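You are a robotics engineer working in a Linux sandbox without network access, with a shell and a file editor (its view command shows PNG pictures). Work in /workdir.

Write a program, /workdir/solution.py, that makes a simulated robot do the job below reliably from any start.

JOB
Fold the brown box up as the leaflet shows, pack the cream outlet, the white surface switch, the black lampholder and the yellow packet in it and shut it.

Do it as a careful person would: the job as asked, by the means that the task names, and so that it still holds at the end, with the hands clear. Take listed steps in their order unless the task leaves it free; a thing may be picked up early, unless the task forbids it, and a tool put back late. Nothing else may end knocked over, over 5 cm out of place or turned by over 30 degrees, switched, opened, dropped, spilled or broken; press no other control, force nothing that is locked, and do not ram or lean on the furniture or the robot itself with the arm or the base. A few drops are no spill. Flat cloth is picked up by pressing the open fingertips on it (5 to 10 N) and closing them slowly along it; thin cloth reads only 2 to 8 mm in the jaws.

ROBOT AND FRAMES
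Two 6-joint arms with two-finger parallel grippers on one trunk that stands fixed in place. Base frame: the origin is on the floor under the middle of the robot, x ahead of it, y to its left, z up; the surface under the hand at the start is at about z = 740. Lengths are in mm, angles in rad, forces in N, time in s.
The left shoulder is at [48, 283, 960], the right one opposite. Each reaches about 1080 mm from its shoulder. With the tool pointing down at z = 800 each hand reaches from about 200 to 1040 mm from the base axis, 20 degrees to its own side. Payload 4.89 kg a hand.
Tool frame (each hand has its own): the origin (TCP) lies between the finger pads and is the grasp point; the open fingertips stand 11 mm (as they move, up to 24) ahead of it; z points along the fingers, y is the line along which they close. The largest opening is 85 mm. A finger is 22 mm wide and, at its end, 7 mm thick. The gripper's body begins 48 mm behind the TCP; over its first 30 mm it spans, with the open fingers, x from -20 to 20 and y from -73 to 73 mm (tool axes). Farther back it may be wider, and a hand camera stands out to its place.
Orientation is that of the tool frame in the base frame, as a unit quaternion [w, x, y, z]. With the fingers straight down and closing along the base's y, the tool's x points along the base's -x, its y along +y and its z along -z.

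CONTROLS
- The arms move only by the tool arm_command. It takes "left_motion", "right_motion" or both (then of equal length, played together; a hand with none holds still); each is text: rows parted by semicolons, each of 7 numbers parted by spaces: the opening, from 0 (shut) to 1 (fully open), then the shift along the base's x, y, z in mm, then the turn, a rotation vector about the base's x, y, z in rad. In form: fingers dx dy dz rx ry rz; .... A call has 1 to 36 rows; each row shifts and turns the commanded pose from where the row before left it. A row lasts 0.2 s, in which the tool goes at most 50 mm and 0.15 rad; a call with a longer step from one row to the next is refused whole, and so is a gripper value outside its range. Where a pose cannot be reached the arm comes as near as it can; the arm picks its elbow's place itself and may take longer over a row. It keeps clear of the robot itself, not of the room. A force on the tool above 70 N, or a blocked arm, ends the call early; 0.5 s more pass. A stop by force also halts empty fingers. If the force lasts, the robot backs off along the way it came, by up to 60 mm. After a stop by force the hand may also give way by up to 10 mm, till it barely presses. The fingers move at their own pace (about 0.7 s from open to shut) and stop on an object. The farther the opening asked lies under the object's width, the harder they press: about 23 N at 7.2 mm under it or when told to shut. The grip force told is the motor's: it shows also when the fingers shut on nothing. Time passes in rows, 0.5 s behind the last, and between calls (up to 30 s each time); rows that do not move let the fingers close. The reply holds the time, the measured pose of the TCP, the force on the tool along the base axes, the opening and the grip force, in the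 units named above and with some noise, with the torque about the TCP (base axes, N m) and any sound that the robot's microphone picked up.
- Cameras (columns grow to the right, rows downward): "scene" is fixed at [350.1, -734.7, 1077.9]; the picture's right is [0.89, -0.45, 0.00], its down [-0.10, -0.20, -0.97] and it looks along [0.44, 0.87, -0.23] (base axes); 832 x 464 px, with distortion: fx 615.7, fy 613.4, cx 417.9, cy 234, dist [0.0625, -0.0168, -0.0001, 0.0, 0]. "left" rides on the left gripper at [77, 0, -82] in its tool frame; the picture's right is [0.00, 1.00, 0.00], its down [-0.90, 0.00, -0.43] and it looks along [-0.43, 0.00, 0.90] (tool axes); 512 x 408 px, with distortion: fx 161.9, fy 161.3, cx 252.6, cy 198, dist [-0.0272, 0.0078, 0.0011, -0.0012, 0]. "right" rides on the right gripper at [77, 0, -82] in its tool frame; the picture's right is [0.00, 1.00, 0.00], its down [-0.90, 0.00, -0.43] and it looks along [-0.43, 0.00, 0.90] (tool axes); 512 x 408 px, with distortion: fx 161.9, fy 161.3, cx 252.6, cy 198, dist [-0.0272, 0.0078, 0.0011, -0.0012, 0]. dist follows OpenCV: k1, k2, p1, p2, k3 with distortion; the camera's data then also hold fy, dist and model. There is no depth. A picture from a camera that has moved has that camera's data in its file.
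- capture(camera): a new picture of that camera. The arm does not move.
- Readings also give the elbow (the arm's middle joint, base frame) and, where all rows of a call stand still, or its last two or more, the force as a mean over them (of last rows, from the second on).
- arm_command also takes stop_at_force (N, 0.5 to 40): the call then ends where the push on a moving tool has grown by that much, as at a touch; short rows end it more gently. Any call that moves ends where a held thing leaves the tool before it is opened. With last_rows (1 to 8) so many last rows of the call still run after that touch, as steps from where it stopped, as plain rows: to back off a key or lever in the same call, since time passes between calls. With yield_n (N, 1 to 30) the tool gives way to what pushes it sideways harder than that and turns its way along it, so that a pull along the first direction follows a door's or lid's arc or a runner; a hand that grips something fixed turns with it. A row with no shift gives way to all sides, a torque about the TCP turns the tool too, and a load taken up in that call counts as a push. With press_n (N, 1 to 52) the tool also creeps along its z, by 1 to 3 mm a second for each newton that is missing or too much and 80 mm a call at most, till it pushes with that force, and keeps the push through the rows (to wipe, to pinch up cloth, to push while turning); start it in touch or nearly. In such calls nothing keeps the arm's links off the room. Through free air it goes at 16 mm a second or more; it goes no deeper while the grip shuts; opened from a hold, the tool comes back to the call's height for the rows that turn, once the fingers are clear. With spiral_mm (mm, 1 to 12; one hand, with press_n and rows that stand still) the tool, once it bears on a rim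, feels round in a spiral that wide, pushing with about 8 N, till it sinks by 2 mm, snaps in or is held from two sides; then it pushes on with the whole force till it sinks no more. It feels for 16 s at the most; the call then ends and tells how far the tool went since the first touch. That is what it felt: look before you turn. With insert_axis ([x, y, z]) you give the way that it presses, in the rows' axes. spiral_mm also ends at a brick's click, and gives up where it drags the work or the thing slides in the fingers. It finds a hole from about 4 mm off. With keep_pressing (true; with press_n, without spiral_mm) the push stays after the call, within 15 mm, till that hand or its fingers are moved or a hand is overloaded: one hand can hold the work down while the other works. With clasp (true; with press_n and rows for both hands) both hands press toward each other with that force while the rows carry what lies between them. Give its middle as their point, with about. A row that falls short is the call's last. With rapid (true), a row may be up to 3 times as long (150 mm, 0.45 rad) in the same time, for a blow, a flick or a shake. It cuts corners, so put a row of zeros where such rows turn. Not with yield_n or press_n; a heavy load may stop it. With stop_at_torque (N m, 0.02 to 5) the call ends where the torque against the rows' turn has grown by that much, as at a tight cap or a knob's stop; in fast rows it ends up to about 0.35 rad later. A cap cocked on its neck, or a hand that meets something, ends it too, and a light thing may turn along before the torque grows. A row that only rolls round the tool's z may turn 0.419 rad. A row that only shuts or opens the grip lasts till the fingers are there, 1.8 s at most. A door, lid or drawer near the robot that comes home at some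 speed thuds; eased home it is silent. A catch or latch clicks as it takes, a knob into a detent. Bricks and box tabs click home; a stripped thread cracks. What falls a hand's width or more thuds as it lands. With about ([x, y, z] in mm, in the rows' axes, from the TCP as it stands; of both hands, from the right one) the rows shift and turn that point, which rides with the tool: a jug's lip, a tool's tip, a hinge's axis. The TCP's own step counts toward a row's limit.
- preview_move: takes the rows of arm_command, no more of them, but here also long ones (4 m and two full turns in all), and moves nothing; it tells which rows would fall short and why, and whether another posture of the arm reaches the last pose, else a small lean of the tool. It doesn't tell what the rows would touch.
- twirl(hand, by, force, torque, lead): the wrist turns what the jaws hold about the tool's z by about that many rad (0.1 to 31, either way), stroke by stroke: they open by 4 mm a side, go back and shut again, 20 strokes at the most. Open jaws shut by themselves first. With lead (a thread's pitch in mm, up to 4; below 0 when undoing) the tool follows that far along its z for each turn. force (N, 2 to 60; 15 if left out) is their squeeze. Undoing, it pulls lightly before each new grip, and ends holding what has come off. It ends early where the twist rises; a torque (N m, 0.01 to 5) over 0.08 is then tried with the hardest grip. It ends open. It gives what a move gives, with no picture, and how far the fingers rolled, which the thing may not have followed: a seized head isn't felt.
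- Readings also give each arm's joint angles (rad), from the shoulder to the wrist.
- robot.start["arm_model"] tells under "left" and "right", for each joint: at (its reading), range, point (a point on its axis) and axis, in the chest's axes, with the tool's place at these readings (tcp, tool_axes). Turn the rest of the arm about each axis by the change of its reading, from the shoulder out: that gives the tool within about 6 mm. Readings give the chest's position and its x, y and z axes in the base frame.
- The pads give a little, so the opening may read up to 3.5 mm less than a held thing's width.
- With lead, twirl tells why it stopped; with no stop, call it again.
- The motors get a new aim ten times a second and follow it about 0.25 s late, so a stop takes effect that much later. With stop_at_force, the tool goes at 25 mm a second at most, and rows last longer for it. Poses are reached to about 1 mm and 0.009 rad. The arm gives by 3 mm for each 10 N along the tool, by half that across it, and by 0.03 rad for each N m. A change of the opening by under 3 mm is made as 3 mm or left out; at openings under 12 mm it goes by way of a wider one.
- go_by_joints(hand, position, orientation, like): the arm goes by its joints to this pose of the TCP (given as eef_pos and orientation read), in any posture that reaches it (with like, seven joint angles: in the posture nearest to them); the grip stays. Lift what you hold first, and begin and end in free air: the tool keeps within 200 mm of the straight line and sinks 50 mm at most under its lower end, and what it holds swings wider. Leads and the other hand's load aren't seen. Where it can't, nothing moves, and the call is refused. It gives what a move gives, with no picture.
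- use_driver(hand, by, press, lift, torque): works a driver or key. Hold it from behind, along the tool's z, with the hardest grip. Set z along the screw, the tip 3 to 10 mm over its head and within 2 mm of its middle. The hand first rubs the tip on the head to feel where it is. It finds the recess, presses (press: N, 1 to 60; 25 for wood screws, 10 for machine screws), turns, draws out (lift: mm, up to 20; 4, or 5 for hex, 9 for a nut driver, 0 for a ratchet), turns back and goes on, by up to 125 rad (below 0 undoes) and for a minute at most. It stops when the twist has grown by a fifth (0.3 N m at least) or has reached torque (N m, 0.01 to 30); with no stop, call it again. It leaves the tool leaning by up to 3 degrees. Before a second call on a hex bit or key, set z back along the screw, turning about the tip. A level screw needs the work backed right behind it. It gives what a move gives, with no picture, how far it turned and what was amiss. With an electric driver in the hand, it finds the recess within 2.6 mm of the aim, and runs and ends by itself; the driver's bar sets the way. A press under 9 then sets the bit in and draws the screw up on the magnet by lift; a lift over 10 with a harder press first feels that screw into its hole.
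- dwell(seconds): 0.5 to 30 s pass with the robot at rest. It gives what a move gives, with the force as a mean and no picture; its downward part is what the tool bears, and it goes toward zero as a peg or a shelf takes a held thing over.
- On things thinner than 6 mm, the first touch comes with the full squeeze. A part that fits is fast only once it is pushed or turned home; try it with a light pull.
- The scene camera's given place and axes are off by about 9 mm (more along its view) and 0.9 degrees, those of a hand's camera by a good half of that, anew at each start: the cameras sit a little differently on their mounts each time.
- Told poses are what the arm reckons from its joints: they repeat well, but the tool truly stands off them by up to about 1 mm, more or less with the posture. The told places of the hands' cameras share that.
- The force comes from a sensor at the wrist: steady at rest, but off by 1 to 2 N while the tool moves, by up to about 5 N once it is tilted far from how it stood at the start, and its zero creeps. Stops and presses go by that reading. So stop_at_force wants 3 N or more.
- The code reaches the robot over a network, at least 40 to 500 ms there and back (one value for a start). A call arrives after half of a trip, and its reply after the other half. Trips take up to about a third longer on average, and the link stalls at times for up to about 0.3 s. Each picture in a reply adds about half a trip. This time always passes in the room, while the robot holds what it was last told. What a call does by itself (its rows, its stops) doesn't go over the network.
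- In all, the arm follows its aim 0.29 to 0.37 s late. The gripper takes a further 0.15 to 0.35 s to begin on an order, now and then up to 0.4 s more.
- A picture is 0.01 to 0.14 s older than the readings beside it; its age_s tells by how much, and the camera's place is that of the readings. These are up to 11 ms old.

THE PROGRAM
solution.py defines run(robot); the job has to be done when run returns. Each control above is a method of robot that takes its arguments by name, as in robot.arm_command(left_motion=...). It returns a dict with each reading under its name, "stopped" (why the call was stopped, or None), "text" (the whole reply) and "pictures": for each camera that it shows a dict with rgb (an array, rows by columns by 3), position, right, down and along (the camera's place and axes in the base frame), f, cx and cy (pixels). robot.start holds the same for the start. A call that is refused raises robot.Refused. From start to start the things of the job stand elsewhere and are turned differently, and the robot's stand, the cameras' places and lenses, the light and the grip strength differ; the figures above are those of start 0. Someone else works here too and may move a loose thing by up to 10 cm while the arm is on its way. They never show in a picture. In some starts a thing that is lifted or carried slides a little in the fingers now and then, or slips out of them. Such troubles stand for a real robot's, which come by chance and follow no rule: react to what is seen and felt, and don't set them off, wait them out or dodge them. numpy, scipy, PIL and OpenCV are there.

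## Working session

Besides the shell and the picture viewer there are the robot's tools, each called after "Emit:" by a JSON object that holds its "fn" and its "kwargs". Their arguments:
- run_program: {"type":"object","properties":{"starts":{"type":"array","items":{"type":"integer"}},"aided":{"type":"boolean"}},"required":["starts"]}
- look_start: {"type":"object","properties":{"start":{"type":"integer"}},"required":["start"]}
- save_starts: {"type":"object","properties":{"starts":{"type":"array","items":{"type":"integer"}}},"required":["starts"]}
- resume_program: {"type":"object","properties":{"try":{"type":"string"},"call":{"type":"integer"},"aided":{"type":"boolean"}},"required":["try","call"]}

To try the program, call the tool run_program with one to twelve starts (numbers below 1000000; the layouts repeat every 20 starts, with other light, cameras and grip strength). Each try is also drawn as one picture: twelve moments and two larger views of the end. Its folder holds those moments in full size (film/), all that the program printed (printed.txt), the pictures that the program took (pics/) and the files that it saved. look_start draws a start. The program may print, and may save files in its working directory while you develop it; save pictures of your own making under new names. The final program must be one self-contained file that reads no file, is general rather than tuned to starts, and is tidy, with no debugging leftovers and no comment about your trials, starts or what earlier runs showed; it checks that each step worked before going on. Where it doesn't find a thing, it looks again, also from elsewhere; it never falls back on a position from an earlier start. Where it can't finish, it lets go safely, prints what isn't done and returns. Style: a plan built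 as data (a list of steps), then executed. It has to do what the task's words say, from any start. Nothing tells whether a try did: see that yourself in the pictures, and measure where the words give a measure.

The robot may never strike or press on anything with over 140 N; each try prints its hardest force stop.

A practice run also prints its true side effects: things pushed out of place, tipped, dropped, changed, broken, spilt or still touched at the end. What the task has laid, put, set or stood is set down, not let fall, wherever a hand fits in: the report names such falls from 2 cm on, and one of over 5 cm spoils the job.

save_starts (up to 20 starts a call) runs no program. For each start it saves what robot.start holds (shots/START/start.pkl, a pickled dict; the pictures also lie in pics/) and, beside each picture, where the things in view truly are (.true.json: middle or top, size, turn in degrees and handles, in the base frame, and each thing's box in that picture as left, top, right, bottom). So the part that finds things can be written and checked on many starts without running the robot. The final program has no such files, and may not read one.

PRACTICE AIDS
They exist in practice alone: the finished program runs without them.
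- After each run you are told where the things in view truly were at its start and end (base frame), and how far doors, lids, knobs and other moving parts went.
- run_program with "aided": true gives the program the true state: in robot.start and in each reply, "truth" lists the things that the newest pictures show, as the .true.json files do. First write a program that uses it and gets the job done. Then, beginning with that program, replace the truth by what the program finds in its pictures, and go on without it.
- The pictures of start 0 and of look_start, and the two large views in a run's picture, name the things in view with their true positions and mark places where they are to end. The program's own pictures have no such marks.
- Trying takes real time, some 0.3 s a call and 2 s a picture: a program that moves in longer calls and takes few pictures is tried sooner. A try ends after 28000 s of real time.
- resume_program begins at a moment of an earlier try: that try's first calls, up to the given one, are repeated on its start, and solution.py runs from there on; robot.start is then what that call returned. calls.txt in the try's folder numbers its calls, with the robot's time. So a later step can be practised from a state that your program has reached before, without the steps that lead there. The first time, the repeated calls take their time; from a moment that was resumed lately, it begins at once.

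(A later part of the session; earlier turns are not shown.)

Emit:
{"fn": "run_program", "kwargs": {"starts": [0,2,9,16], "aided": true}}

```text
start 0: the program ran to its end; ended at 721 s after 329 calls; force stops 0; side effects: none; picture: runs/041_start0/film.png
truly, at the start (base frame, mm): brown box middle [719.0, 238.0, 741.0], turned -98.0 degrees; cream outlet middle [730.0, -35.0, 765.0], turned -90.0 degrees; brown box inside top [721.0, 238.0, 743.0], turned -98.0 degrees; white surface switch middle [730.0, -127.0, 763.0], turned -90.0 degrees; black lampholder middle [625.0, -35.0, 766.0], turned -90.0 degrees; yellow packet middle [625.0, -127.0, 761.0], turned -90.0 degrees; small black board middle [680.0, -80.0, 745.0], turned -90.0 degrees; brown box inner wall middle [559.0, 262.0, 741.0], turned to -0.0 degrees (shut 90.0, open 0.0); card box leaflet middle [946.0, -180.0, 873.0], turned -88.0 degrees; brown box wall top middle [586.0, 258.0, 741.0], turned to -0.0 degrees (shut 90.0, open 0.0); brown box front wall middle [614.0, 254.0, 741.0], turned to -0.0 degrees (shut 90.0, open 0.0); brown box right front ear middle [596.0, 139.0, 741.0], turned to -0.0 degrees (shut 90.0, open 0.0); brown box left front ear middle [630.0, 368.0, 741.0], turned to -0.0 degrees (shut 90.0, open 0.0); white face plate middle [790.0, -495.0, 757.0], turned -90.0 degrees; brown box right side middle [702.0, 123.0, 741.0], turned to 0.0 degrees (shut 90.0, open 0.0); brown box left side middle [736.0, 353.0, 741.0], turned to 0.0 degrees (shut 90.0, open 0.0)
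truly, at the end (base frame, mm): brown box middle [598.0, 243.0, 742.0], turned -98.0 degrees; cream outlet middle [730.0, -35.0, 765.0], turned -90.0 degrees; brown box inside top [600.0, 243.0, 743.0], turned -98.0 degrees; white surface switch middle [730.0, -127.0, 763.0], turned -90.0 degrees; black lampholder middle [625.0, -35.0, 766.0], turned -90.0 degrees; yellow packet middle [625.0, -127.0, 761.0], turned -90.0 degrees; brown box left back ear middle [686.0, 300.0, 770.0], turned to 87.2 degrees (shut 90.0, open 0.0); brown box right back ear middle [666.0, 165.0, 770.0], turned to 91.4 degrees (shut 90.0, open 0.0); brown box right side middle [586.0, 148.0, 766.0], turned to 80.4 degrees (shut 90.0, open 0.0); brown box left side middle [611.0, 337.0, 766.0], turned to 80.8 degrees (shut 90.0, open 0.0); brown box right front ear middle [513.0, 187.0, 771.0], turned to 93.1 degrees (shut 90.0, open 0.0); brown box left front ear middle [532.0, 319.0, 770.0], turned to 94.0 degrees (shut 90.0, open 0.0); brown box back wall middle [703.0, 229.0, 742.0], turned to 0.0 degrees (shut 90.0, open 0.0); brown box left lid wing middle [821.0, 320.0, 742.0], turned to 0.0 degrees (shut 90.0, open 0.0); brown box right lid wing middle [793.0, 110.0, 742.0], turned to 0.1 degrees (shut 90.0, open 0.0); brown box lid middle [804.0, 215.0, 742.0], turned to -0.1 degrees (shut 90.0, open 0.0)
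truly, parts that move: brown box inner wall turns from 90 (shut) to 0 (open) degrees: -0 at the start, -0 to -0 on the way, -0 at the end; brown box wall top turns from 90 (shut) to 0 (open) degrees: -0 at the start, -0 to -0 on the way, -0 at the end; brown box front wall turns from 90 (shut) to 0 (open) degrees: -0 at the start, -0 to 0.1 on the way, 0.1 at the end; brown box right front ear turns from 90 (shut) to 0 (open) degrees: -0 at the start, -1 to 156.9 on the way, 93.1 at the end; brown box left front ear turns from 90 (shut) to 0 (open) degrees: -0 at the start, -2.2 to 157.5 on the way, 94 at the end; brown box right side turns from 90 (shut) to 0 (open) degrees: 0 at the start, 0 to 134.8 on the way, 80.4 at the end; brown box left side turns from 90 (shut) to 0 (open) degrees: 0 at the start, 0 to 135.5 on the way, 80.8 at the end; brown box back wall turns from 90 (shut) to 0 (open) degrees: -0 at the start, -0 to 0.2 on the way, 0 at the end
survey [719.  238.2  -8.2] err [-0.   0.2 -0.2] edge 475 board [682.  -80.   89.6]
[0] call 27 49s margin 34
  36 at [718.7 239.4  -8.2] moved [-0.3  1.2  0. ] err [-0.6  1.6  0.5]  c0.000 0s
  51 at [718.3 237.7  -7.8] moved [-0.4 -1.7  0.4] err [-1.8 -0.9  0.2] Rs85/80 c0.001 0s
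done: raise the right side
[1] call 52 113s margin 27
  77 at [720.5 237.2  -7.5] moved [-0.1 -1.7  0.4] err [-1.1 -1.9  0.6] Ls78/80 c0.001 0s
done: raise the left side
[2] call 78 175s margin -12
  89 at [666.2 239.9  -7.8] moved [11.7  2.7  0.3] err [0.7 0.3 0.2]  c0.000 0s
  99 at [591.6 237.9  -8.2] moved [10.4  1.   2. ] err [-0.4 -0.3  0.5]  c0.000 0s
  109 at [594.5 237.6  -8.3] moved [ 2.9 -0.3 -0. ] err [ 2.5 -0.6  0.5] Ls71/80 c0.000 0s
turn in the left ears: something lies beside the ear
  124 at [592.9 239.5  -8.3] moved [-1.6  1.9  0. ] err [0.3 0.4 0. ] Lf88/89 Lb-2/-0 c0.001 0s
  134 at [594.9 239.   -8.2] moved [ 2.1 -0.6  0.1] err [ 2.3 -0.2  0.3] Lb-6/-0 c0.000 0s
turn in the left ears: something lies beside the ear
  149 at [593.3 240.5  -8. ] moved [-1.7  1.5  0.2] err [0.2 0.2 0.1] Lf92/92 Lb-1/1 c0.001 1s
turn in the left ears: something lies beside the ear
  173 at [593.8 242.4  -7.7] moved [-1.3  2.1  0.2] err [0.2 0.5 0.3] Lf93/93 Lb-1/1 c0.001 0s
  183 at [596.2 241.5  -7.7] moved [ 2.4 -0.8  0.1] err [ 2.4 -0.3  0.4] Lb-6/1 c0.000 0s
  206 at [594.6 243.1  -7.6] moved [-1.6  1.6  0.1] err [0.3 0.4 0.1] Lf96/94 Lb88/87 c0.001 1s
done: turn in the left ears
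[3] call 207 447s margin 21
turn in the right ears: something lies beside the ear
  231 at [595.  243.4  -7.6] moved [-0.9 -0.5  0.1] err [-0.   0.6  0.2] Rf10/88 Rb0/-0 c0.000 1s
  240 at [598.  243.   -7.4] moved [ 2.9 -0.4  0.2] err [2.9 0.2 0.3] Rf11/88 c0.001 0s
  263 at [596.6 243.5  -7.6] moved [-1.4  0.5 -0.2] err [0.5 0.5 0.2] Rf-0/92 Rb89/88 c0.000 1s
  295 at [597.6 243.1  -7.6] moved [-0.3 -0.6  0.1] err [0.5 0.1 0.2] Rf-1/92 Rb92/91 c0.000 1s
  327 at [598.6 243.4  -7.5] moved [-0.7 -0.1  0. ] err [0.5 0.7 0.2] Rf-1/93 Rb93/91 c0.000 1s
stopped: it does not work
not done: turn in the right ears, roll in the front wall, raise the back wall, fold the flap, fold the left wing, fold the right wing, stand the lid up, pack the cream outlet, pack the white surface switch, pack the black lampholder, pack the yellow packet, shut the lid

start 2: the program ran to its end; ended at 615 s after 271 calls; force stops 0; side effects: none; picture: runs/041_start2/film.png
truly, at the start (base frame, mm): brown box middle [623.0, 174.0, 741.0], turned -86.0 degrees; cream outlet middle [681.0, -154.0, 765.0], turned -118.0 degrees; brown box inside top [625.0, 175.0, 743.0], turned -86.0 degrees; white surface switch middle [638.0, -236.0, 763.0], turned -118.0 degrees; black lampholder middle [588.0, -106.0, 766.0], turned -118.0 degrees; yellow packet middle [545.0, -187.0, 761.0], turned -118.0 degrees; brown box left back ear middle [721.0, 297.0, 741.0], turned to 0.0 degrees (shut 90.0, open 0.0); brown box back wall middle [729.0, 182.0, 741.0], turned to -0.0 degrees (shut 90.0, open 0.0); brown box left side middle [615.0, 290.0, 741.0], turned to 0.0 degrees (shut 90.0, open 0.0); small black board middle [616.0, -171.0, 745.0], turned -118.0 degrees;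 brown box left lid wing middle [826.0, 294.0, 741.0], turned to 0.0 degrees (shut 90.0, open 0.0); brown box lid middle [830.0, 188.0, 741.0], turned to -0.0 degrees (shut 90.0, open 0.0); brown box front wall middle [517.0, 167.0, 741.0], turned to -0.0 degrees (shut 90.0, open 0.0); brown box left front ear middle [508.0, 283.0, 741.0], turned to -0.0 degrees (shut 90.0, open 0.0); brown box right back ear middle [736.0, 66.0, 741.0], turned to 0.0 degrees (shut 90.0, open 0.0); brown box right side middle [631.0, 58.0, 741.0], turned to 0.0 degrees (shut 90.0, open 0.0)
truly, at the end (base frame, mm): brown box middle [545.0, 157.0, 741.0], turned -87.0 degrees; cream outlet middle [681.0, -154.0, 765.0], turned -118.0 degrees; brown box inside top [547.0, 157.0, 743.0], turned -87.0 degrees; white surface switch middle [638.0, -236.0, 763.0], turned -118.0 degrees; black lampholder middle [588.0, -106.0, 766.0], turned -118.0 degrees; yellow packet middle [545.0, -187.0, 761.0], turned -118.0 degrees; brown box left side middle [540.0, 249.0, 766.0], turned to 89.1 degrees (shut 90.0, open 0.0); brown box right side middle [550.0, 66.0, 766.0], turned to 89.1 degrees (shut 90.0, open 0.0); brown box left back ear middle [621.0, 226.0, 766.0], turned to 88.4 degrees (shut 90.0, open 0.0); brown box right back ear middle [628.0, 97.0, 766.0], turned to 87.8 degrees (shut 90.0, open 0.0); brown box wall top middle [467.0, 153.0, 791.0], turned to 88.2 degrees (shut 90.0, open 0.0); brown box inner wall middle [471.0, 154.0, 767.0], turned to 91.0 degrees (shut 90.0, open 0.0); brown box front wall middle [463.0, 153.0, 766.0], turned to 89.4 degrees (shut 90.0, open 0.0); brown box back wall middle [651.0, 163.0, 742.0], turned to 0.0 degrees (shut 90.0, open 0.0);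 brown box left lid wing middle [750.0, 274.0, 742.0], turned to 0.0 degrees (shut 90.0, open 0.0); brown box right lid wing middle [761.0, 62.0, 742.0], turned to 0.0 degrees (shut 90.0, open 0.0)
truly, parts that move: brown box left back ear turns from 90 (shut) to 0 (open) degrees: 0 at the start, -0.8 to 157.5 on the way, 88.4 at the end; brown box back wall turns from 90 (shut) to 0 (open) degrees: -0 at the start, -0 to -0 on the way, 0 at the end; brown box left side turns from 90 (shut) to 0 (open) degrees: 0 at the start, 0 to 134.6 on the way, 89.1 at the end; brown box left lid wing turns from 90 (shut) to 0 (open) degrees: 0 at the start, 0 to 0 on the way, 0 at the end; brown box lid turns from 90 (shut) to 0 (open) degrees: -0 at the start, -0 to -0 on the way, -0 at the end; brown box front wall turns from 90 (shut) to 0 (open) degrees: -0 at the start, -0 to 90.6 on the way, 89.4 at the end; brown box left front ear turns from 90 (shut) to 0 (open) degrees: -0 at the start, -0.8 to 156.3 on the way, 89.6 at the end; brown box right back ear turns from 90 (shut) to 0 (open) degrees: 0 at the start, 0 to 155.9 on the way, 87.8 at the end
survey [622.6 173.8   3.9] err [-0.4 -0.5 -0.1] edge 423 board [ 616.  -170.    62.4]
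[0] call 27 49s margin 12
  51 at [623.4 173.5   3.9] moved [ 0.6 -0.7  0.1] err [-0.5 -0.6 -0.1] Rs-1/0 c0.000 0s
  74 at [623.6 173.5   3.8] moved [ 0.2 -0.4 -0. ] err [-0.5 -0.6 -0.2] Rs-1/0 c0.000 0s
  97 at [624.4 174.1   4. ] moved [0.4 0.2 0.1] err [-0.6 -0.3 -0. ] Rs80/79 c0.001 0s
done: raise the right side
[1] call 98 228s margin 11
  121 at [623.9 171.2   4.2] moved [-1.3 -2.8  0.2] err [-2.  -3.9  0.2] Rs86/79 Ls77/80 c0.000 0s
done: raise the left side
[2] call 122 288s margin 13
turn in the left ears: something lies beside the ear
  147 at [625.9 175.5   3.7] moved [-0.3  1.  -0.3] err [-0.5  0.1 -0.3] Lf89/88 Lb1/1 c0.000 1s
  180 at [626.8 176.4   3.6] moved [ 0.3  1.2 -0.3] err [-0.4  0.3 -0.4] Lf95/92 Lb89/89 c0.000 0s
done: turn in the left ears
[3] call 181 413s margin 11
  213 at [628.  175.7   3.7] moved [-0.3  0.2  0.1] err [ 0.1 -0.1 -0.3] Rf91/89 Rb89/88 c0.000 1s
done: turn in the right ears
[4] call 214 485s margin -21
  225 at [543.  154.6   2.7] moved [15.1  5.3  3.1] err [-0.8 -0.8 -0.2]  c0.000 0s
  260> heard: click, click
stopped: the box is not to be seen
not done: roll in the front wall, raise the back wall, fold the flap, fold the left wing, fold the right wing, stand the lid up, pack the cream outlet, pack the white surface switch, pack the black lampholder, pack the yellow packet, shut the lid

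start 9: the program ran to its end; ended at 440 s after 174 calls; force stops 0; side effects: none; picture: runs/041_start9/film.png
truly, at the start (base frame, mm): brown box middle [683.0, 150.0, 741.0], turned -120.0 degrees; cream outlet middle [712.0, -235.0, 765.0], turned 168.0 degrees; brown box inside top [685.0, 150.0, 743.0], turned -120.0 degrees; white surface switch middle [622.0, -216.0, 763.0], turned 168.0 degrees; black lampholder middle [734.0, -133.0, 766.0], turned 168.0 degrees; yellow packet middle [644.0, -113.0, 761.0], turned 168.0 degrees; brown box front wall middle [591.0, 203.0, 741.0], turned to -0.0 degrees (shut 90.0, open 0.0); brown box left front ear middle [648.0, 305.0, 741.0], turned to -0.0 degrees (shut 90.0, open 0.0); brown box wall top middle [567.0, 217.0, 741.0], turned to -0.0 degrees (shut 90.0, open 0.0); brown box inner wall middle [543.0, 231.0, 741.0], turned to -0.0 degrees (shut 90.0, open 0.0); brown box left side middle [741.0, 251.0, 741.0], turned to 0.0 degrees (shut 90.0, open 0.0); small black board middle [678.0, -177.0, 745.0], turned 168.0 degrees; brown box right front ear middle [532.0, 104.0, 741.0], turned to -0.0 degrees (shut 90.0, open 0.0); brown box right side middle [625.0, 50.0, 741.0], turned to 0.0 degrees (shut 90.0, open 0.0); brown box left back ear middle [833.0, 198.0, 741.0], turned to 0.0 degrees (shut 90.0, open 0.0); brown box back wall middle [776.0, 97.0, 741.0], turned to -0.0 degrees (shut 90.0, open 0.0)
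truly, at the end (base frame, mm): brown box middle [690.0, 157.0, 742.0], turned -119.0 degrees; cream outlet middle [712.0, -235.0, 765.0], turned 168.0 degrees; brown box inside top [692.0, 156.0, 743.0], turned -119.0 degrees; white surface switch middle [622.0, -216.0, 763.0], turned 168.0 degrees; black lampholder middle [734.0, -133.0, 766.0], turned 168.0 degrees; yellow packet middle [644.0, -113.0, 761.0], turned 168.0 degrees; brown box right back ear middle [737.0, 22.0, 765.0], turned to 0.0 degrees (shut 90.0, open 0.0); brown box right side middle [644.0, 73.0, 766.0], turned to 78.5 degrees (shut 90.0, open 0.0); brown box left back ear middle [838.0, 209.0, 742.0], turned to 0.0 degrees (shut 90.0, open 0.0); brown box left side middle [746.0, 259.0, 742.0], turned to 0.0 degrees (shut 90.0, open 0.0); brown box back wall middle [784.0, 107.0, 742.0], turned to 0.0 degrees (shut 90.0, open 0.0); brown box right front ear middle [550.0, 124.0, 766.0], turned to 0.0 degrees (shut 90.0, open 0.0); brown box left lid wing middle [926.0, 150.0, 742.0], turned to -0.0 degrees (shut 90.0, open 0.0); brown box right lid wing middle [824.0, -36.0, 742.0], turned to 0.0 degrees (shut 90.0, open 0.0); brown box left front ear middle [651.0, 311.0, 742.0], turned to 0.0 degrees (shut 90.0, open 0.0); brown box lid middle [872.0, 58.0, 742.0], turned to -0.0 degrees (shut 90.0, open 0.0)
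truly, parts that move: brown box front wall turns from 90 (shut) to 0 (open) degrees: -0 at the start, -0 to 0.1 on the way, 0 at the end; brown box left front ear turns from 90 (shut) to 0 (open) degrees: -0 at the start, -0 to -0 on the way, 0 at the end; brown box wall top turns from 90 (shut) to 0 (open) degrees: -0 at the start, -0 to -0 on the way, -0 at the end; brown box inner wall turns from 90 (shut) to 0 (open) degrees: -0 at the start, -0 to -0 on the way, -0 at the end; brown box left side turns from 90 (shut) to 0 (open) degrees: 0 at the start, 0 to 0 on the way, 0 at the end; brown box right front ear turns from 90 (shut) to 0 (open) degrees: -0 at the start, -0 to -0 on the way, 0 at the end; brown box right side turns from 90 (shut) to 0 (open) degrees: 0 at the start, 0 to 132.5 on the way, 78.5 at the end; brown box left back ear turns from 90 (shut) to 0 (open) degrees: 0 at the start, 0 to 0 on the way, 0 at the end
survey [682.8 150.5 -29.9] err [-0.2  0.5  0.1] edge 427 board [ 677.  -176.   -10.8]
[0] call 27 54s margin 6
  51 at [684.4 151.  -29.8] moved [0.5 0.9 0. ] err [-0.5  0.1  0.2] Rs0/0 c0.001 0s
  75 at [682.8 151.6 -29.6] moved [-2.2  0.7  0.1] err [-3.5 -0.1  0.3] Rs83/79 c0.001 0s
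done: raise the right side
[1] call 76 183s margin 7
  100 at [682.8 153.7 -29.4] moved [-3.5  1.6  0.2] err [-4.9  0.5 -0.2] Rs84/79 Ls-0/0 c0.001 0s
  124 at [683.8 155.2 -29.1] moved [-3.4  1.9  0.2] err [-4.9  0.2  0.1] Rs85/78 Ls-0/0 c0.001 0s
  148 at [685.1 156.3 -28.7] moved [-3.1  1.7  0.2] err [-4.1  0.3  0.1] Rs84/78 Ls-0/0 c0.001 0s
  172 at [686.5 157.4 -28.4] moved [-2.7  1.3  0.2] err [-3.7  0.1  0.4] Ls-0/0 c0.001 0s
stopped: it does not work
not done: raise the left side, turn in the left ears, turn in the right ears, roll in the front wall, raise the back wall, fold the flap, fold the left wing, fold the right wing, stand the lid up, pack the cream outlet, pack the white surface switch, pack the black lampholder, pack the yellow packet, shut the lid

start 16: the program ran to its end; ended at 1005 s after 451 calls; force stops 0; side effects: none; picture: runs/041_start16/film.png
truly, at the start (base frame, mm): brown box middle [526.0, 266.0, 741.0], turned -98.0 degrees; cream outlet middle [453.0, -52.0, 765.0], turned 86.0 degrees; brown box inside top [528.0, 266.0, 743.0], turned -98.0 degrees; white surface switch middle [459.0, 39.0, 763.0], turned 86.0 degrees; black lampholder middle [557.0, -60.0, 766.0], turned 86.0 degrees; yellow packet middle [564.0, 32.0, 761.0], turned 86.0 degrees; card box leaflet middle [753.0, -126.0, 873.0], turned -96.0 degrees; brown box left side middle [543.0, 381.0, 741.0], turned to 0.0 degrees (shut 90.0, open 0.0); small black board middle [506.0, -11.0, 745.0], turned 86.0 degrees; brown box left back ear middle [647.0, 365.0, 741.0], turned to 0.0 degrees (shut 90.0, open 0.0); brown box left front ear middle [436.0, 396.0, 741.0], turned to -0.0 degrees (shut 90.0, open 0.0); brown box back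 wall middle [631.0, 251.0, 741.0], turned to -0.0 degrees (shut 90.0, open 0.0); brown box left lid wing middle [749.0, 340.0, 741.0], turned to 0.0 degrees (shut 90.0, open 0.0); white face plate middle [590.0, -445.0, 757.0], turned -90.0 degrees; brown box front wall middle [421.0, 281.0, 741.0], turned to -0.0 degrees (shut 90.0, open 0.0); blue work t-shirt middle [823.0, 574.0, 790.0], its own corners (two of the hem, then the upper outer ends) [[922.0, 531.0, 746.0], [890.0, 549.0, 745.0], [921.0, 614.0, 774.0], [920.0, 599.0, 748.0]], the middle of its top edge [765.0, 596.0, 822.0], 12% lying open
truly, at the end (base frame, mm): brown box middle [599.0, 279.0, 742.0], turned -96.0 degrees; cream outlet middle [453.0, -52.0, 765.0], turned 86.0 degrees; brown box inside top [601.0, 279.0, 743.0], turned -96.0 degrees; white surface switch middle [459.0, 39.0, 763.0], turned 86.0 degrees; black lampholder middle [557.0, -60.0, 766.0], turned 86.0 degrees; yellow packet middle [564.0, 32.0, 761.0], turned 86.0 degrees; brown box left side middle [609.0, 374.0, 766.0], turned to 80.4 degrees (shut 90.0, open 0.0); brown box right side middle [589.0, 184.0, 766.0], turned to 79.7 degrees (shut 90.0, open 0.0); brown box right back ear middle [670.0, 202.0, 771.0], turned to 88.4 degrees (shut 90.0, open 0.0); brown box left back ear middle [686.0, 339.0, 770.0], turned to 86.1 degrees (shut 90.0, open 0.0); brown box right front ear middle [513.0, 221.0, 771.0], turned to 88.1 degrees (shut 90.0, open 0.0); brown box left front ear middle [527.0, 354.0, 771.0], turned to 86.5 degrees (shut 90.0, open 0.0); brown box back wall middle [705.0, 268.0, 742.0], turned to 0.0 degrees (shut 90.0, open 0.0); brown box front wall middle [493.0, 291.0, 743.0], turned to 3.4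 degrees (shut 90.0, open 0.0); brown box wall top middle [466.0, 294.0, 746.0], turned to 25.6 degrees (shut 90.0, open 0.0); small black board middle [506.0, -11.0, 745.0], turned 86.0 degrees
truly, parts that move: brown box left side turns from 90 (shut) to 0 (open) degrees: 0 at the start, 0 to 134.8 on the way, 80.4 at the end; brown box left back ear turns from 90 (shut) to 0 (open) degrees: 0 at the start, -1 to 153 on the way, 86.1 at the end; brown box left front ear turns from 90 (shut) to 0 (open) degrees: -0 at the start, -1.1 to 158.3 on the way, 86.5 at the end; brown box back wall turns from 90 (shut) to 0 (open) degrees: -0 at the start, -0 to 0.1 on the way, 0 at the end; brown box left lid wing turns from 90 (shut) to 0 (open) degrees: 0 at the start, 0 to 0 on the way, 0 at the end; brown box front wall turns from 90 (shut) to 0 (open) degrees: -0 at the start, -0 to 3.4 on the way, 3.4 at the end; brown box wall top turns from 90 (shut) to 0 (open) degrees: -0 at the start, -0 to 25.6 on the way, 25.6 at the end; brown box lid turns from 90 (shut) to 0 (open) degrees: -0 at the start, -0.1 to -0 on the way, -0 at the end
survey [526.2 266.1  -8.3] err [ 0.2  0.4 -0.3] edge 275 board [508.  -13.  -93.2]
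[0] call 27 47s margin 6
  51 at [526.4 266.   -8.3] moved [-0.   0.1 -0.1] err [ 0.1  0.2 -0.3] Rs1/1 c0.001 0s
  74 at [526.8 266.1  -8.4] moved [ 0.2 -0.1 -0.2] err [ 0.2 -0.1 -0.1] Rs1/1 c0.001 0s
  97 at [527.4 267.2  -8.2] moved [0.5 1.1 0.1] err [ 0.1  0.1 -0.2] Rs79/80 c0.001 0s
done: raise the right side
[1] call 98 218s margin 7
  122 at [524.2 266.8  -8.1] moved [-3.5 -0.3 -0. ] err [-3.8 -1.5 -0.1] Rs86/80 Ls-0/0 c0.001 0s
  146 at [528.5 269.3  -7.9] moved [0.4 1.  0. ] err [-0.   0.2  0.1] Ls1/0 c0.001 0s
  170 at [528.7 269.4  -7.5] moved [-0.1  0.   0.3] err [-0.4 -0.6  0.2] Ls79/80 c0.001 0s
done: raise the left side
[2] call 171 396s margin -28
  182 at [466.  300.  -11.1] moved [11.7 -4.6 -0.8] err [ 0.7  0.  -0.1]  c0.000 0s
turn in the left ears: something lies beside the ear
  207 at [466.1 301.6 -11. ] moved [-1.5  2.1 -0.1] err [ 0.4  0.5 -0. ] Lf90/89 Lb-0/0 c0.001 0s
  240 at [466.7 303.4 -10.7] moved [-0.7  2.4 -0.1] err [ 0.5  0.3 -0. ] Lf94/93 Lb87/86 c0.001 1s
done: turn in the left ears
[3] call 241 541s margin 31
  274 at [467.4 303.4 -10.6] moved [-0.2  1.1 -0.1] err [ 0.4  0.6 -0.4] Rf90/88 Rb90/89 c0.000 1s
done: turn in the right ears
[4] call 275 614s margin -109
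  286 at [593.  273.6  -6.4] moved [-17.    5.4  -2. ] err [-0.   0.6 -0.2]  c0.000 0s
roll in the front wall: the hand finds nothing to press on
  326 at [594.  274.7  -6.2] moved [1.2 1.3 0.1] err [-0.  -0.1  0. ] Rs80/80 Ls81/80 Lf92/87 F2/1 T-10 I9 c0.000 1s
roll in the front wall: the hand finds nothing to press on
  365 at [596.2 276.   -6.1] moved [ 2.4  1.  -0. ] err [ 0.2  0.2 -0.2] Rs80/80 Ls81/80 F4/3 T10/26 I15 c0.000 1s
  407 at [597.6 277.9  -6.2] moved [ 2.2  1.6 -0.2] err [0.3 0.1 0. ] Rs80/80 Ls81/80 Rf95/88 F5/3 T10/26 I15 c0.000 1s
  449 at [599.  279.3  -6.2] moved [ 2.2  1.4 -0.2] err [-0.1  0.3 -0. ] Rs80/80 Ls82/80 Rf94/88 F5/3 T13/26 I10 c0.000 1s
stopped: it does not work
not done: roll in the front wall, raise the back wall, fold the flap, fold the left wing, fold the right wing, stand the lid up, pack the cream outlet, pack the white surface switch, pack the black lampholder, pack the yellow packet, shut the lid
```

```bash
cd /workdir && sed -n 22,105p runs/041_start2/trace.txt | cut -c1-200
```

```text
33 64s stop_at_force l(1,55,3.2 r-90 l-0,-0 w61) f[-1,0,1]  STOP
34 67s press_n insert_axis keep_pressing l(2,55,1.5 r-90 l0,-0 w64) f[-5,1,34]  
  36 at [622.8 174.2   3.8] moved [ 0.2  0.4 -0. ] err [-0.5 -0.2 -0.2]  c0.000 0s
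37 68s  r(-0,-160,64.7 r90 l-0,-0 w0) f[0,0,0]  
38 72s stop_at_force r(-0,-160,8.1 r90 l-0,-0 w0) f[0,1,0]  
39 74s stop_at_force r(0,-160,-0.3 r90 l-0,-0 w0) f[0,1,2]  STOP
40 76s stop_at_force r(-0,-151,-0.2 r90 l0,0 w0) f[-1,1,1]  STOP
41 82s  r(-0,-133,32.1 r90 l-0,-0 w0) f[0,-1,0]  
42 85s  r(-0,-78,27.5 r90 l-0,-0 w0) f[0,0,0]  
43 98s seconds l(2,55,1.4 r-90 l0,-0 w64) f[-6,3,34] r(-0,-78,27.5 r90 l-0,-0 w0) f[0,0,0]  
44 101s  r(-0,-132,29.9 r90 l-0,-0 w0) f[0,1,0]  
45 103s  r(0,-131,129.3 r90 l-0,-0 w0) f[0,0,0]  
46 104s  l(1,55,61.4 r-90 l-0,-0 w59) f[0,0,0]  STOP
47 106s  l(1,54,130.6 r-90 l-0,-0 w59) f[-1,-1,0]  
48 108s  l(2,120,130.1 r-90 l-0,-0 w59) f[-1,-1,0] r(-0,-132,130.2 r90 l-0,-0 w0) f[0,0,0]  
49 111s  l(60,120,130.0 r-0 l0,0 w0) f[-1,-1,0] r(61,-120,129.2 r-0 l0,0 w0) f[0,1,0]  
  51 at [623.4 173.5   3.9] moved [ 0.6 -0.7  0.1] err [-0.5 -0.6 -0.1] Rs-1/0 c0.000 0s
52 116s  l(-0,120,130.2 r-90 l0,0 w60) f[-1,-1,0] r(0,-160,131.0 r90 l-0,-0 w0) f[0,0,0]  
53 117s  l(-1,55,129.8 r-90 l0,0 w60) f[-1,0,0] r(-1,-159,129.9 r90 l-0,-0 w0) f[0,1,0]  
54 118s  l(0,55,64.9 r-90 l0,0 w60) f[0,-1,1]  
55 121s stop_at_force l(0,55,13.4 r-90 l0,-0 w60) f[-2,0,1]  
56 123s stop_at_force l(1,55,3.4 r-90 l0,-0 w60) f[0,-1,2]  STOP
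57 125s press_n insert_axis keep_pressing l(1,55,1.1 r-90 l0,-0 w65) f[-5,0,35]  
  59 at [623.4 174.    3.8] moved [-0.   0.4 -0.1] err [-0.4 -0.2 -0.2]  c0.000 0s
60 127s  r(-0,-160,65.1 r90 l0,0 w0) f[0,0,0]  
61 130s stop_at_force r(0,-160,9.2 r90 l-0,0 w0) f[0,0,0]  
62 132s stop_at_force r(0,-161,-0.3 r90 l-0,0 w0) f[1,1,1]  STOP
63 134s stop_at_force r(0,-159,-0.2 r90 l0,0 w0) f[0,1,1]  STOP
64 140s  r(-1,-141,31.5 r90 l-0,0 w0) f[0,0,-1]  
65 143s  r(-1,-78,26.9 r90 l-0,0 w0) f[0,0,0]  
66 155s seconds l(2,54,1.1 r-90 l0,0 w65) f[-4,0,34] r(-1,-78,26.9 r90 l-0,0 w0) f[0,0,1]  
67 158s  r(-0,-132,29.6 r90 l-0,0 w0) f[0,1,0]  
68 160s  r(-0,-132,129.7 r90 l0,-0 w0) f[0,0,0]  
69 161s  l(0,55,62.0 r-90 l0,0 w60) f[-1,-1,0]  STOP
70 163s  l(1,55,130.5 r-90 l0,-0 w60) f[-1,-2,0]  
71 165s  l(1,120,130.1 r-90 l0,-0 w60) f[-2,-1,1] r(0,-132,130.3 r90 l0,-0 w0) f[0,-1,0]  
72 168s  l(60,120,130.0 r0 l0,0 w0) f[-1,-1,1] r(59,-120,130.0 r0 l0,-0 w0) f[0,0,0]  
  74 at [623.6 173.5   3.8] moved [ 0.2 -0.4 -0. ] err [-0.5 -0.6 -0.2] Rs-1/0 c0.000 0s
75 173s  l(-0,119,130.2 r-90 l-0,0 w60) f[-2,-1,0] r(1,-160,129.7 r90 l-0,-0 w0) f[0,1,0]  
76 174s  l(0,54,129.9 r-90 l0,0 w60) f[-1,0,0] r(1,-160,129.7 r90 l-0,0 w0) f[0,1,-1]  
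77 175s  l(-0,55,64.7 r-90 l0,0 w60) f[-2,-1,0]  
78 178s stop_at_force l(0,55,13.0 r-90 l0,0 w60) f[-1,-1,1]  
79 180s stop_at_force l(0,55,3.4 r-90 l0,0 w60) f[-1,-1,2]  STOP
80 182s press_n insert_axis keep_pressing l(1,54,1.7 r-90 l0,-0 w64) f[-4,1,35]  
  82 at [624.  173.9   3.8] moved [ 0.3  0.4 -0. ] err [-0.3  0.1 -0.2]  c0.000 0s
83 185s  r(0,-160,64.2 r90 l0,-0 w0) f[0,0,0]  
84 188s stop_at_force r(1,-160,8.4 r90 l0,-0 w0) f[-1,0,0]  
85 190s stop_at_force r(1,-160,-0.5 r90 l0,-0 w0) f[-1,1,2]  STOP
86 193s stop_at_force r(-0,-152,-0.6 r90 l0,0 w0) f[1,0,2]  STOP
87 199s  r(1,-137,33.2 r90 l-0,1 w0) f[-1,-11,4] Rs47 
88 202s  r(1,-78,28.0 r90 l0,0 w0) f[-2,-2,2] Rs134 
89 214s seconds l(1,55,1.7 r-90 l-0,-0 w64) f[-4,2,35] r(1,-79,28.2 r90 l-0,0 w0) f[0,-2,1]  
90 217s  r(0,-131,30.3 r90 l-0,0 w0) f[0,1,0] Rs79 
91 218s  r(0,-132,130.1 r90 l-0,0 w0) f[0,1,-1]  
92 220s  l(-0,55,61.0 r-90 l-0,-0 w60) f[-1,0,0]  STOP
93 221s  l(1,54,130.2 r-90 l-0,-0 w60) f[-1,0,0]  
94 223s  l(1,120,130.3 r-90 l-0,-0 w60) f[-1,0,0] r(1,-131,129.3 r90 l0,0 w0) f[0,1,-1]  
95 226s  l(60,120,130.2 r-0 l0,-0 w0) f[-1,0,1] r(60,-120,131.3 r0 l0,0 w0) f[-1,0,0]  
  97 at [624.4 174.1   4. ] moved [0.4 0.2 0.1] err [-0.6 -0.3 -0. ] Rs80/79 c0.001 0s
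98 228s seconds l(59,120,130.2 r-0 l0,-0 w0) f[-2,-1,1] r(59,-121,131.4 r0 l0,0 w0) f[-1,1,0]  
[1] call 98 228s margin 11
99 232s  l(-0,160,130.3 r-90 l0,0 w0) f[0,-1,0] r(0,-120,130.2 r90 l0,-0 w60) f[0,0,-1]  
100 233s  l(-0,160,130.2 r-90 l0,0 w0) f[-1,-1,0] r(0,-55,129.7 r90 l0,-0 w60) f[0,0,0]  
101 234s  r(-0,-55,64.7 r90 l0,-0 w60) f[0,0,1]  
102 237s stop_at_force r(0,-55,12.9 r90 l-0,0 w60) f[0,1,0]  
103 240s stop_at_force r(0,-55,3.0 r90 l-0,0 w60) f[0,0,1]  STOP
104 242s press_n insert_axis keep_pressing r(1,-55,1.2 r90 l0,-0 w64) f[-5,-7,35]  
  106 at [625.2 174.    4.1] moved [ 0.9 -0.1  0.1] err [ 0.2 -0.6  0.1]  c0.000 0s
107 245s  l(1,161,64.5 r-90 l0,0 w0) f[-2,-1,0]  
108 248s stop_at_force l(1,160,8.2 r-90 l0,0 w0) f[-2,-1,1]  
109 250s stop_at_force l(1,160,0.2 r-90 l0,0 w0) f[0,-1,3]  STOP
110 253s stop_at_force l(-0,152,0.0 r-90 l0,-0 w0) f[-2,2,3]  STOP
111 259s  l(1,137,33.0 r-90 l-0,-0 w0) f[-4,8,3] Ls47 
112 262s  l(1,79,27.9 r-90 l-0,-0 w0) f[-3,4,3] Ls134 
113 274s seconds l(1,79,27.8 r-90 l-0,-0 w0) f[-2,4,2] r(1,-55,1.2 r89 l0,0 w64) f[-4,-7,35]  
114 277s  l(1,132,30.2 r-90 l-0,0 w0) f[-1,-1,1] Ls80 
115 278s  l(1,132,129.7 r-90 l-0,-0 w0) f[0,-1,1]  
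116 279s  r(-1,-55,57.3 r90 l-0,0 w59) f[0,0,0]  STOP
117 281s  r(0,-55,130.7 r90 l-0,0 w59) f[0,1,0]  
118 283s  l(1,132,129.0 r-90 l-0,0 w0) f[-1,-1,1] r(0,-120,130.2 r90 l-0,0 w59) f[0,1,-1]  
119 286s  l(60,121,131.0 r0 l-0,-0 w0) f[-1,-1,1] r(60,-121,129.9 r0 l0,-0 w0) f[0,0,0]  
  121 at [623.9 171.2   4.2] moved [-1.3 -2.8  0.2] err [-2.  -3.9  0.2] Rs86/79 Ls77/80 c0.000 0s
122 288s seconds l(62,123,131.1 r-0 l-0,-0 w0) f[-1,-1,1] r(61,-118,130.0 r-0 l0,-0 w0) f[0,0,-1]  
[2] call 122 288s margin 13
```

```bash
cd /workdir && grep -n "" runs/041_start9/trace.txt | sed -n 25,110p | cut -d: -f2- | cut -c1-200
```

```text
37 74s  r(1,-160,64.7 r90 l0,-0 w0) f[0,0,0]  
38 78s stop_at_force r(1,-160,8.0 r90 l0,-0 w0) f[0,0,0]  
39 80s stop_at_force r(1,-159,-0.1 r90 l0,-0 w0) f[0,0,1]  STOP
40 83s stop_at_force r(1,-151,0.0 r90 l0,0 w0) f[-1,-2,1]  STOP
41 89s  r(-0,-132,32.2 r90 l-0,0 w0) f[0,0,0]  
42 92s  r(0,-78,26.9 r90 l-0,0 w0) f[0,0,0]  
43 104s seconds l(0,56,1.5 r-90 l0,-0 w64) f[-3,2,34] r(1,-78,27.0 r90 l-0,0 w0) f[0,0,0]  
44 108s  r(0,-131,29.7 r90 l-0,0 w0) f[0,0,0]  
45 110s  r(-0,-131,130.7 r90 l-0,0 w0) f[0,0,0]  
46 111s  l(-1,55,83.1 r-90 l-0,0 w60) f[0,0,0]  STOP
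47 112s  l(1,57,130.5 r-90 l0,-0 w60) f[-1,0,0]  
48 114s  l(0,120,129.8 r-90 l0,-0 w60) f[0,0,0] r(-1,-131,129.7 r90 l-0,0 w0) f[0,0,0]  
49 118s  l(61,120,130.1 r0 l0,0 w0) f[-1,0,0] r(61,-121,130.3 r-0 l-0,0 w0) f[0,0,0]  
  51 at [684.4 151.  -29.8] moved [0.5 0.9 0. ] err [-0.5  0.1  0.2] Rs0/0 c0.001 0s
52 120s  l(60,120,130.4 r-0 l0,0 w0) f[0,1,0] r(60,-120,130.2 r-0 l-0,0 w0) f[0,0,0]  
53 124s  l(0,120,129.8 r-90 l-0,0 w60) f[1,0,0] r(0,-159,130.1 r90 l0,-0 w0) f[1,0,0]  
54 126s  l(0,56,130.4 r-90 l0,-0 w60) f[0,1,0] r(0,-161,129.9 r90 l0,-0 w0) f[0,0,0]  
55 127s  l(-0,54,64.3 r-90 l0,-0 w60) f[0,0,0]  
56 130s stop_at_force l(0,55,13.2 r-90 l0,-0 w60) f[-1,0,0]  
57 132s stop_at_force l(0,55,3.4 r-90 l0,-0 w60) f[0,0,2]  STOP
58 135s press_n insert_axis keep_pressing l(1,55,1.9 r-90 l0,0 w63) f[-5,-2,35]  
  60 at [685.  150.9 -29.7] moved [ 0.7 -0.1  0.1] err [ 0.  -0.1  0.2]  c0.001 0s
61 138s  r(0,-159,64.8 r90 l0,-0 w0) f[0,0,1]  
62 141s stop_at_force r(0,-160,8.3 r90 l0,-0 w0) f[0,0,0]  
63 143s stop_at_force r(0,-159,0.0 r90 l0,-0 w0) f[0,-1,2]  STOP
64 147s stop_at_force r(1,-151,0.1 r90 l-0,0 w0) f[-1,-2,1]  STOP
65 153s  r(0,-136,32.9 r90 l0,0 w0) f[0,-11,5] Rs45 
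66 156s  r(-1,-78,27.9 r90 l0,-0 w0) f[1,-4,2] Rs132 
67 168s seconds l(1,56,2.0 r-90 l-0,-0 w63) f[-3,2,34] r(-0,-78,27.7 r90 l0,0 w0) f[1,-3,2]  
68 171s  r(-0,-131,30.1 r90 l0,-0 w0) f[0,0,0] Rs79 
69 173s  r(-1,-131,130.1 r90 l0,-0 w0) f[0,0,0]  
70 174s  l(-1,54,93.3 r-90 l-0,-0 w60) f[0,0,0]  STOP
71 175s  l(1,56,130.7 r-90 l-0,0 w60) f[0,0,0]  
72 177s  l(1,120,130.1 r-90 l-0,0 w60) f[0,0,0] r(-1,-132,129.2 r90 l0,-0 w0) f[0,0,0]  
73 181s  l(60,121,130.2 r-0 l1,0 w0) f[0,1,0] r(60,-120,131.0 r-0 l0,-0 w0) f[0,0,0]  
  75 at [682.8 151.6 -29.6] moved [-2.2  0.7  0.1] err [-3.5 -0.1  0.3] Rs83/79 c0.001 0s
76 183s seconds l(63,121,130.2 r-0 l1,0 w0) f[-1,1,0] r(62,-119,131.0 r-0 l0,-0 w0) f[0,0,0]  
[1] call 76 183s margin 7
77 184s  l(60,120,129.9 r0 l0,-0 w0) f[0,1,0] r(60,-120,130.1 r-0 l0,-0 w0) f[0,0,0]  
78 188s  l(-0,160,130.2 r-90 l-0,0 w0) f[0,0,1] r(-0,-120,129.8 r90 l-0,-0 w60) f[0,-1,0]  
79 190s  l(-0,160,129.9 r-90 l0,-0 w0) f[1,0,0] r(0,-55,130.3 r90 l0,-0 w60) f[0,-1,0]  
80 191s  r(-0,-55,64.9 r90 l0,-0 w60) f[0,0,0]  
81 194s stop_at_force r(1,-55,12.9 r90 l-0,0 w60) f[0,0,0]  
82 196s stop_at_force r(1,-56,3.6 r90 l-0,0 w60) f[0,0,2]  STOP
83 199s press_n insert_axis keep_pressing r(1,-55,1.8 r90 l0,0 w64) f[-3,-13,35]  
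  85 at [686.3 152.  -29.6] moved [3.5 0.4 0. ] err [-0.3 -0.2  0.3]  c0.000 0s
86 202s  l(1,162,64.7 r-90 l0,-0 w0) f[-1,0,1]  
87 205s stop_at_force l(-0,161,8.7 r-90 l0,-0 w0) f[0,0,1]  
88 207s stop_at_force l(1,161,-0.1 r-90 l0,-0 w0) f[0,1,1]  STOP
89 210s stop_at_force l(0,152,-0.1 r-90 l-0,0 w0) f[0,0,1]  STOP
90 216s  l(-1,134,31.9 r-90 l-0,-0 w0) f[1,0,0]  
91 219s  l(-0,77,27.3 r-90 l-0,-0 w0) f[0,0,0]  
92 232s seconds l(-0,78,27.3 r-90 l-0,-0 w0) f[0,1,0] r(-2,-56,2.1 r90 l-0,-0 w63) f[-3,-7,34]  
93 235s  l(-0,131,29.7 r-90 l-0,-0 w0) f[0,-1,0]  
94 237s  l(0,130,130.2 r-90 l-0,-0 w0) f[0,0,0]  
95 238s  r(-3,-57,81.3 r90 l-0,0 w60) f[0,0,0]  STOP
96 239s  r(-2,-56,130.3 r90 l-0,-0 w60) f[0,0,0]  
97 241s  l(-1,131,129.6 r-90 l-0,-0 w0) f[0,0,-1] r(-2,-120,130.5 r90 l-0,-0 w60) f[0,0,0]  
98 245s  l(60,120,130.1 r0 l0,-0 w0) f[0,0,0] r(61,-120,129.9 r-0 l-0,0 w0) f[0,0,0]  
  100 at [682.8 153.7 -29.4] moved [-3.5  1.6  0.2] err [-4.9  0.5 -0.2] Rs84/79 Ls-0/0 c0.001 0s
101 247s  l(60,120,129.8 r-0 l-0,-0 w0) f[0,0,0] r(60,-120,130.2 r0 l-0,-0 w0) f[0,0,0]  
102 251s  l(-1,161,129.6 r-90 l0,-0 w0) f[0,0,1] r(-0,-120,130.4 r90 l0,0 w61) f[0,0,0]  
103 253s  l(1,159,129.7 r-90 l-0,-0 w0) f[0,0,0] r(-1,-56,129.9 r90 l0,0 w61) f[0,0,0]  
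104 255s  r(0,-55,64.8 r90 l0,0 w61) f[0,0,0]  
105 258s stop_at_force r(0,-54,12.9 r90 l0,0 w61) f[0,0,0]  
106 260s stop_at_force r(0,-54,3.2 r90 l0,0 w61) f[0,0,1]  STOP
107 263s press_n insert_axis keep_pressing r(1,-54,2.0 r90 l0,-0 w63) f[-3,-9,34]  
  109 at [687.2 153.3 -29.2] moved [ 4.4 -0.4  0.1] err [-0.8 -0.3  0. ]  c0.000 0s
110 266s  l(-0,161,63.9 r-90 l-0,-0 w0) f[0,0,1]  
111 269s stop_at_force l(-0,161,7.9 r-90 l-0,-0 w0) f[0,1,1]  
112 271s stop_at_force l(1,162,-0.1 r-90 l-0,-0 w0) f[0,0,1]  STOP
113 274s stop_at_force l(-0,152,-0.1 r-90 l-0,-0 w0) f[1,3,1]  STOP
114 281s  l(-1,134,32.5 r-90 l0,0 w0) f[0,0,1]  
115 284s  l(-0,78,26.9 r-90 l0,0 w0) f[0,0,0]  
116 296s seconds l(-1,78,26.9 r-90 l0,0 w0) f[0,0,1] r(-4,-55,1.9 r90 l-0,-0 w64) f[-3,-6,34]  
117 299s  l(-0,132,30.2 r-90 l0,0 w0) f[0,0,0]  
118 301s  l(-0,132,129.7 r-90 l0,0 w0) f[0,0,-1]  
119 302s  r(-4,-56,92.7 r90 l-0,0 w60) f[0,0,0]  STOP
120 303s  r(-4,-54,129.8 r90 l-1,-0 w60) f[0,0,0]  
121 306s  l(-0,132,129.9 r-90 l0,0 w0) f[1,0,0] r(-4,-120,129.9 r90 l-1,-0 w60) f[0,1,0]  
122 309s  l(60,120,129.4 r-0 l-0,0 w0) f[-1,0,0] r(61,-120,130.1 r-0 l-0,-0 w0) f[0,0,0]  
  124 at [683.8 155.2 -29.1] moved [-3.4  1.9  0.2] err [-4.9  0.2  0.1] Rs85/78 Ls-0/0 c0.001 0s
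125 311s  l(60,120,130.4 r0 l0,-0 w0) f[1,0,-1] r(61,-120,130.1 r-0 l-0,-0 w0) f[0,0,0]  
126 315s  l(1,160,130.5 r-90 l-0,-0 w0) f[1,0,1] r(0,-121,129.9 r90 l0,0 w60) f[0,0,0]  
127 317s  l(-0,160,130.2 r-90 l0,0 w0) f[0,0,0] r(-1,-55,129.6 r90 l-0,0 w60) f[0,0,0]  
128 318s  r(-0,-55,64.9 r90 l0,-0 w60) f[0,0,0]  
```

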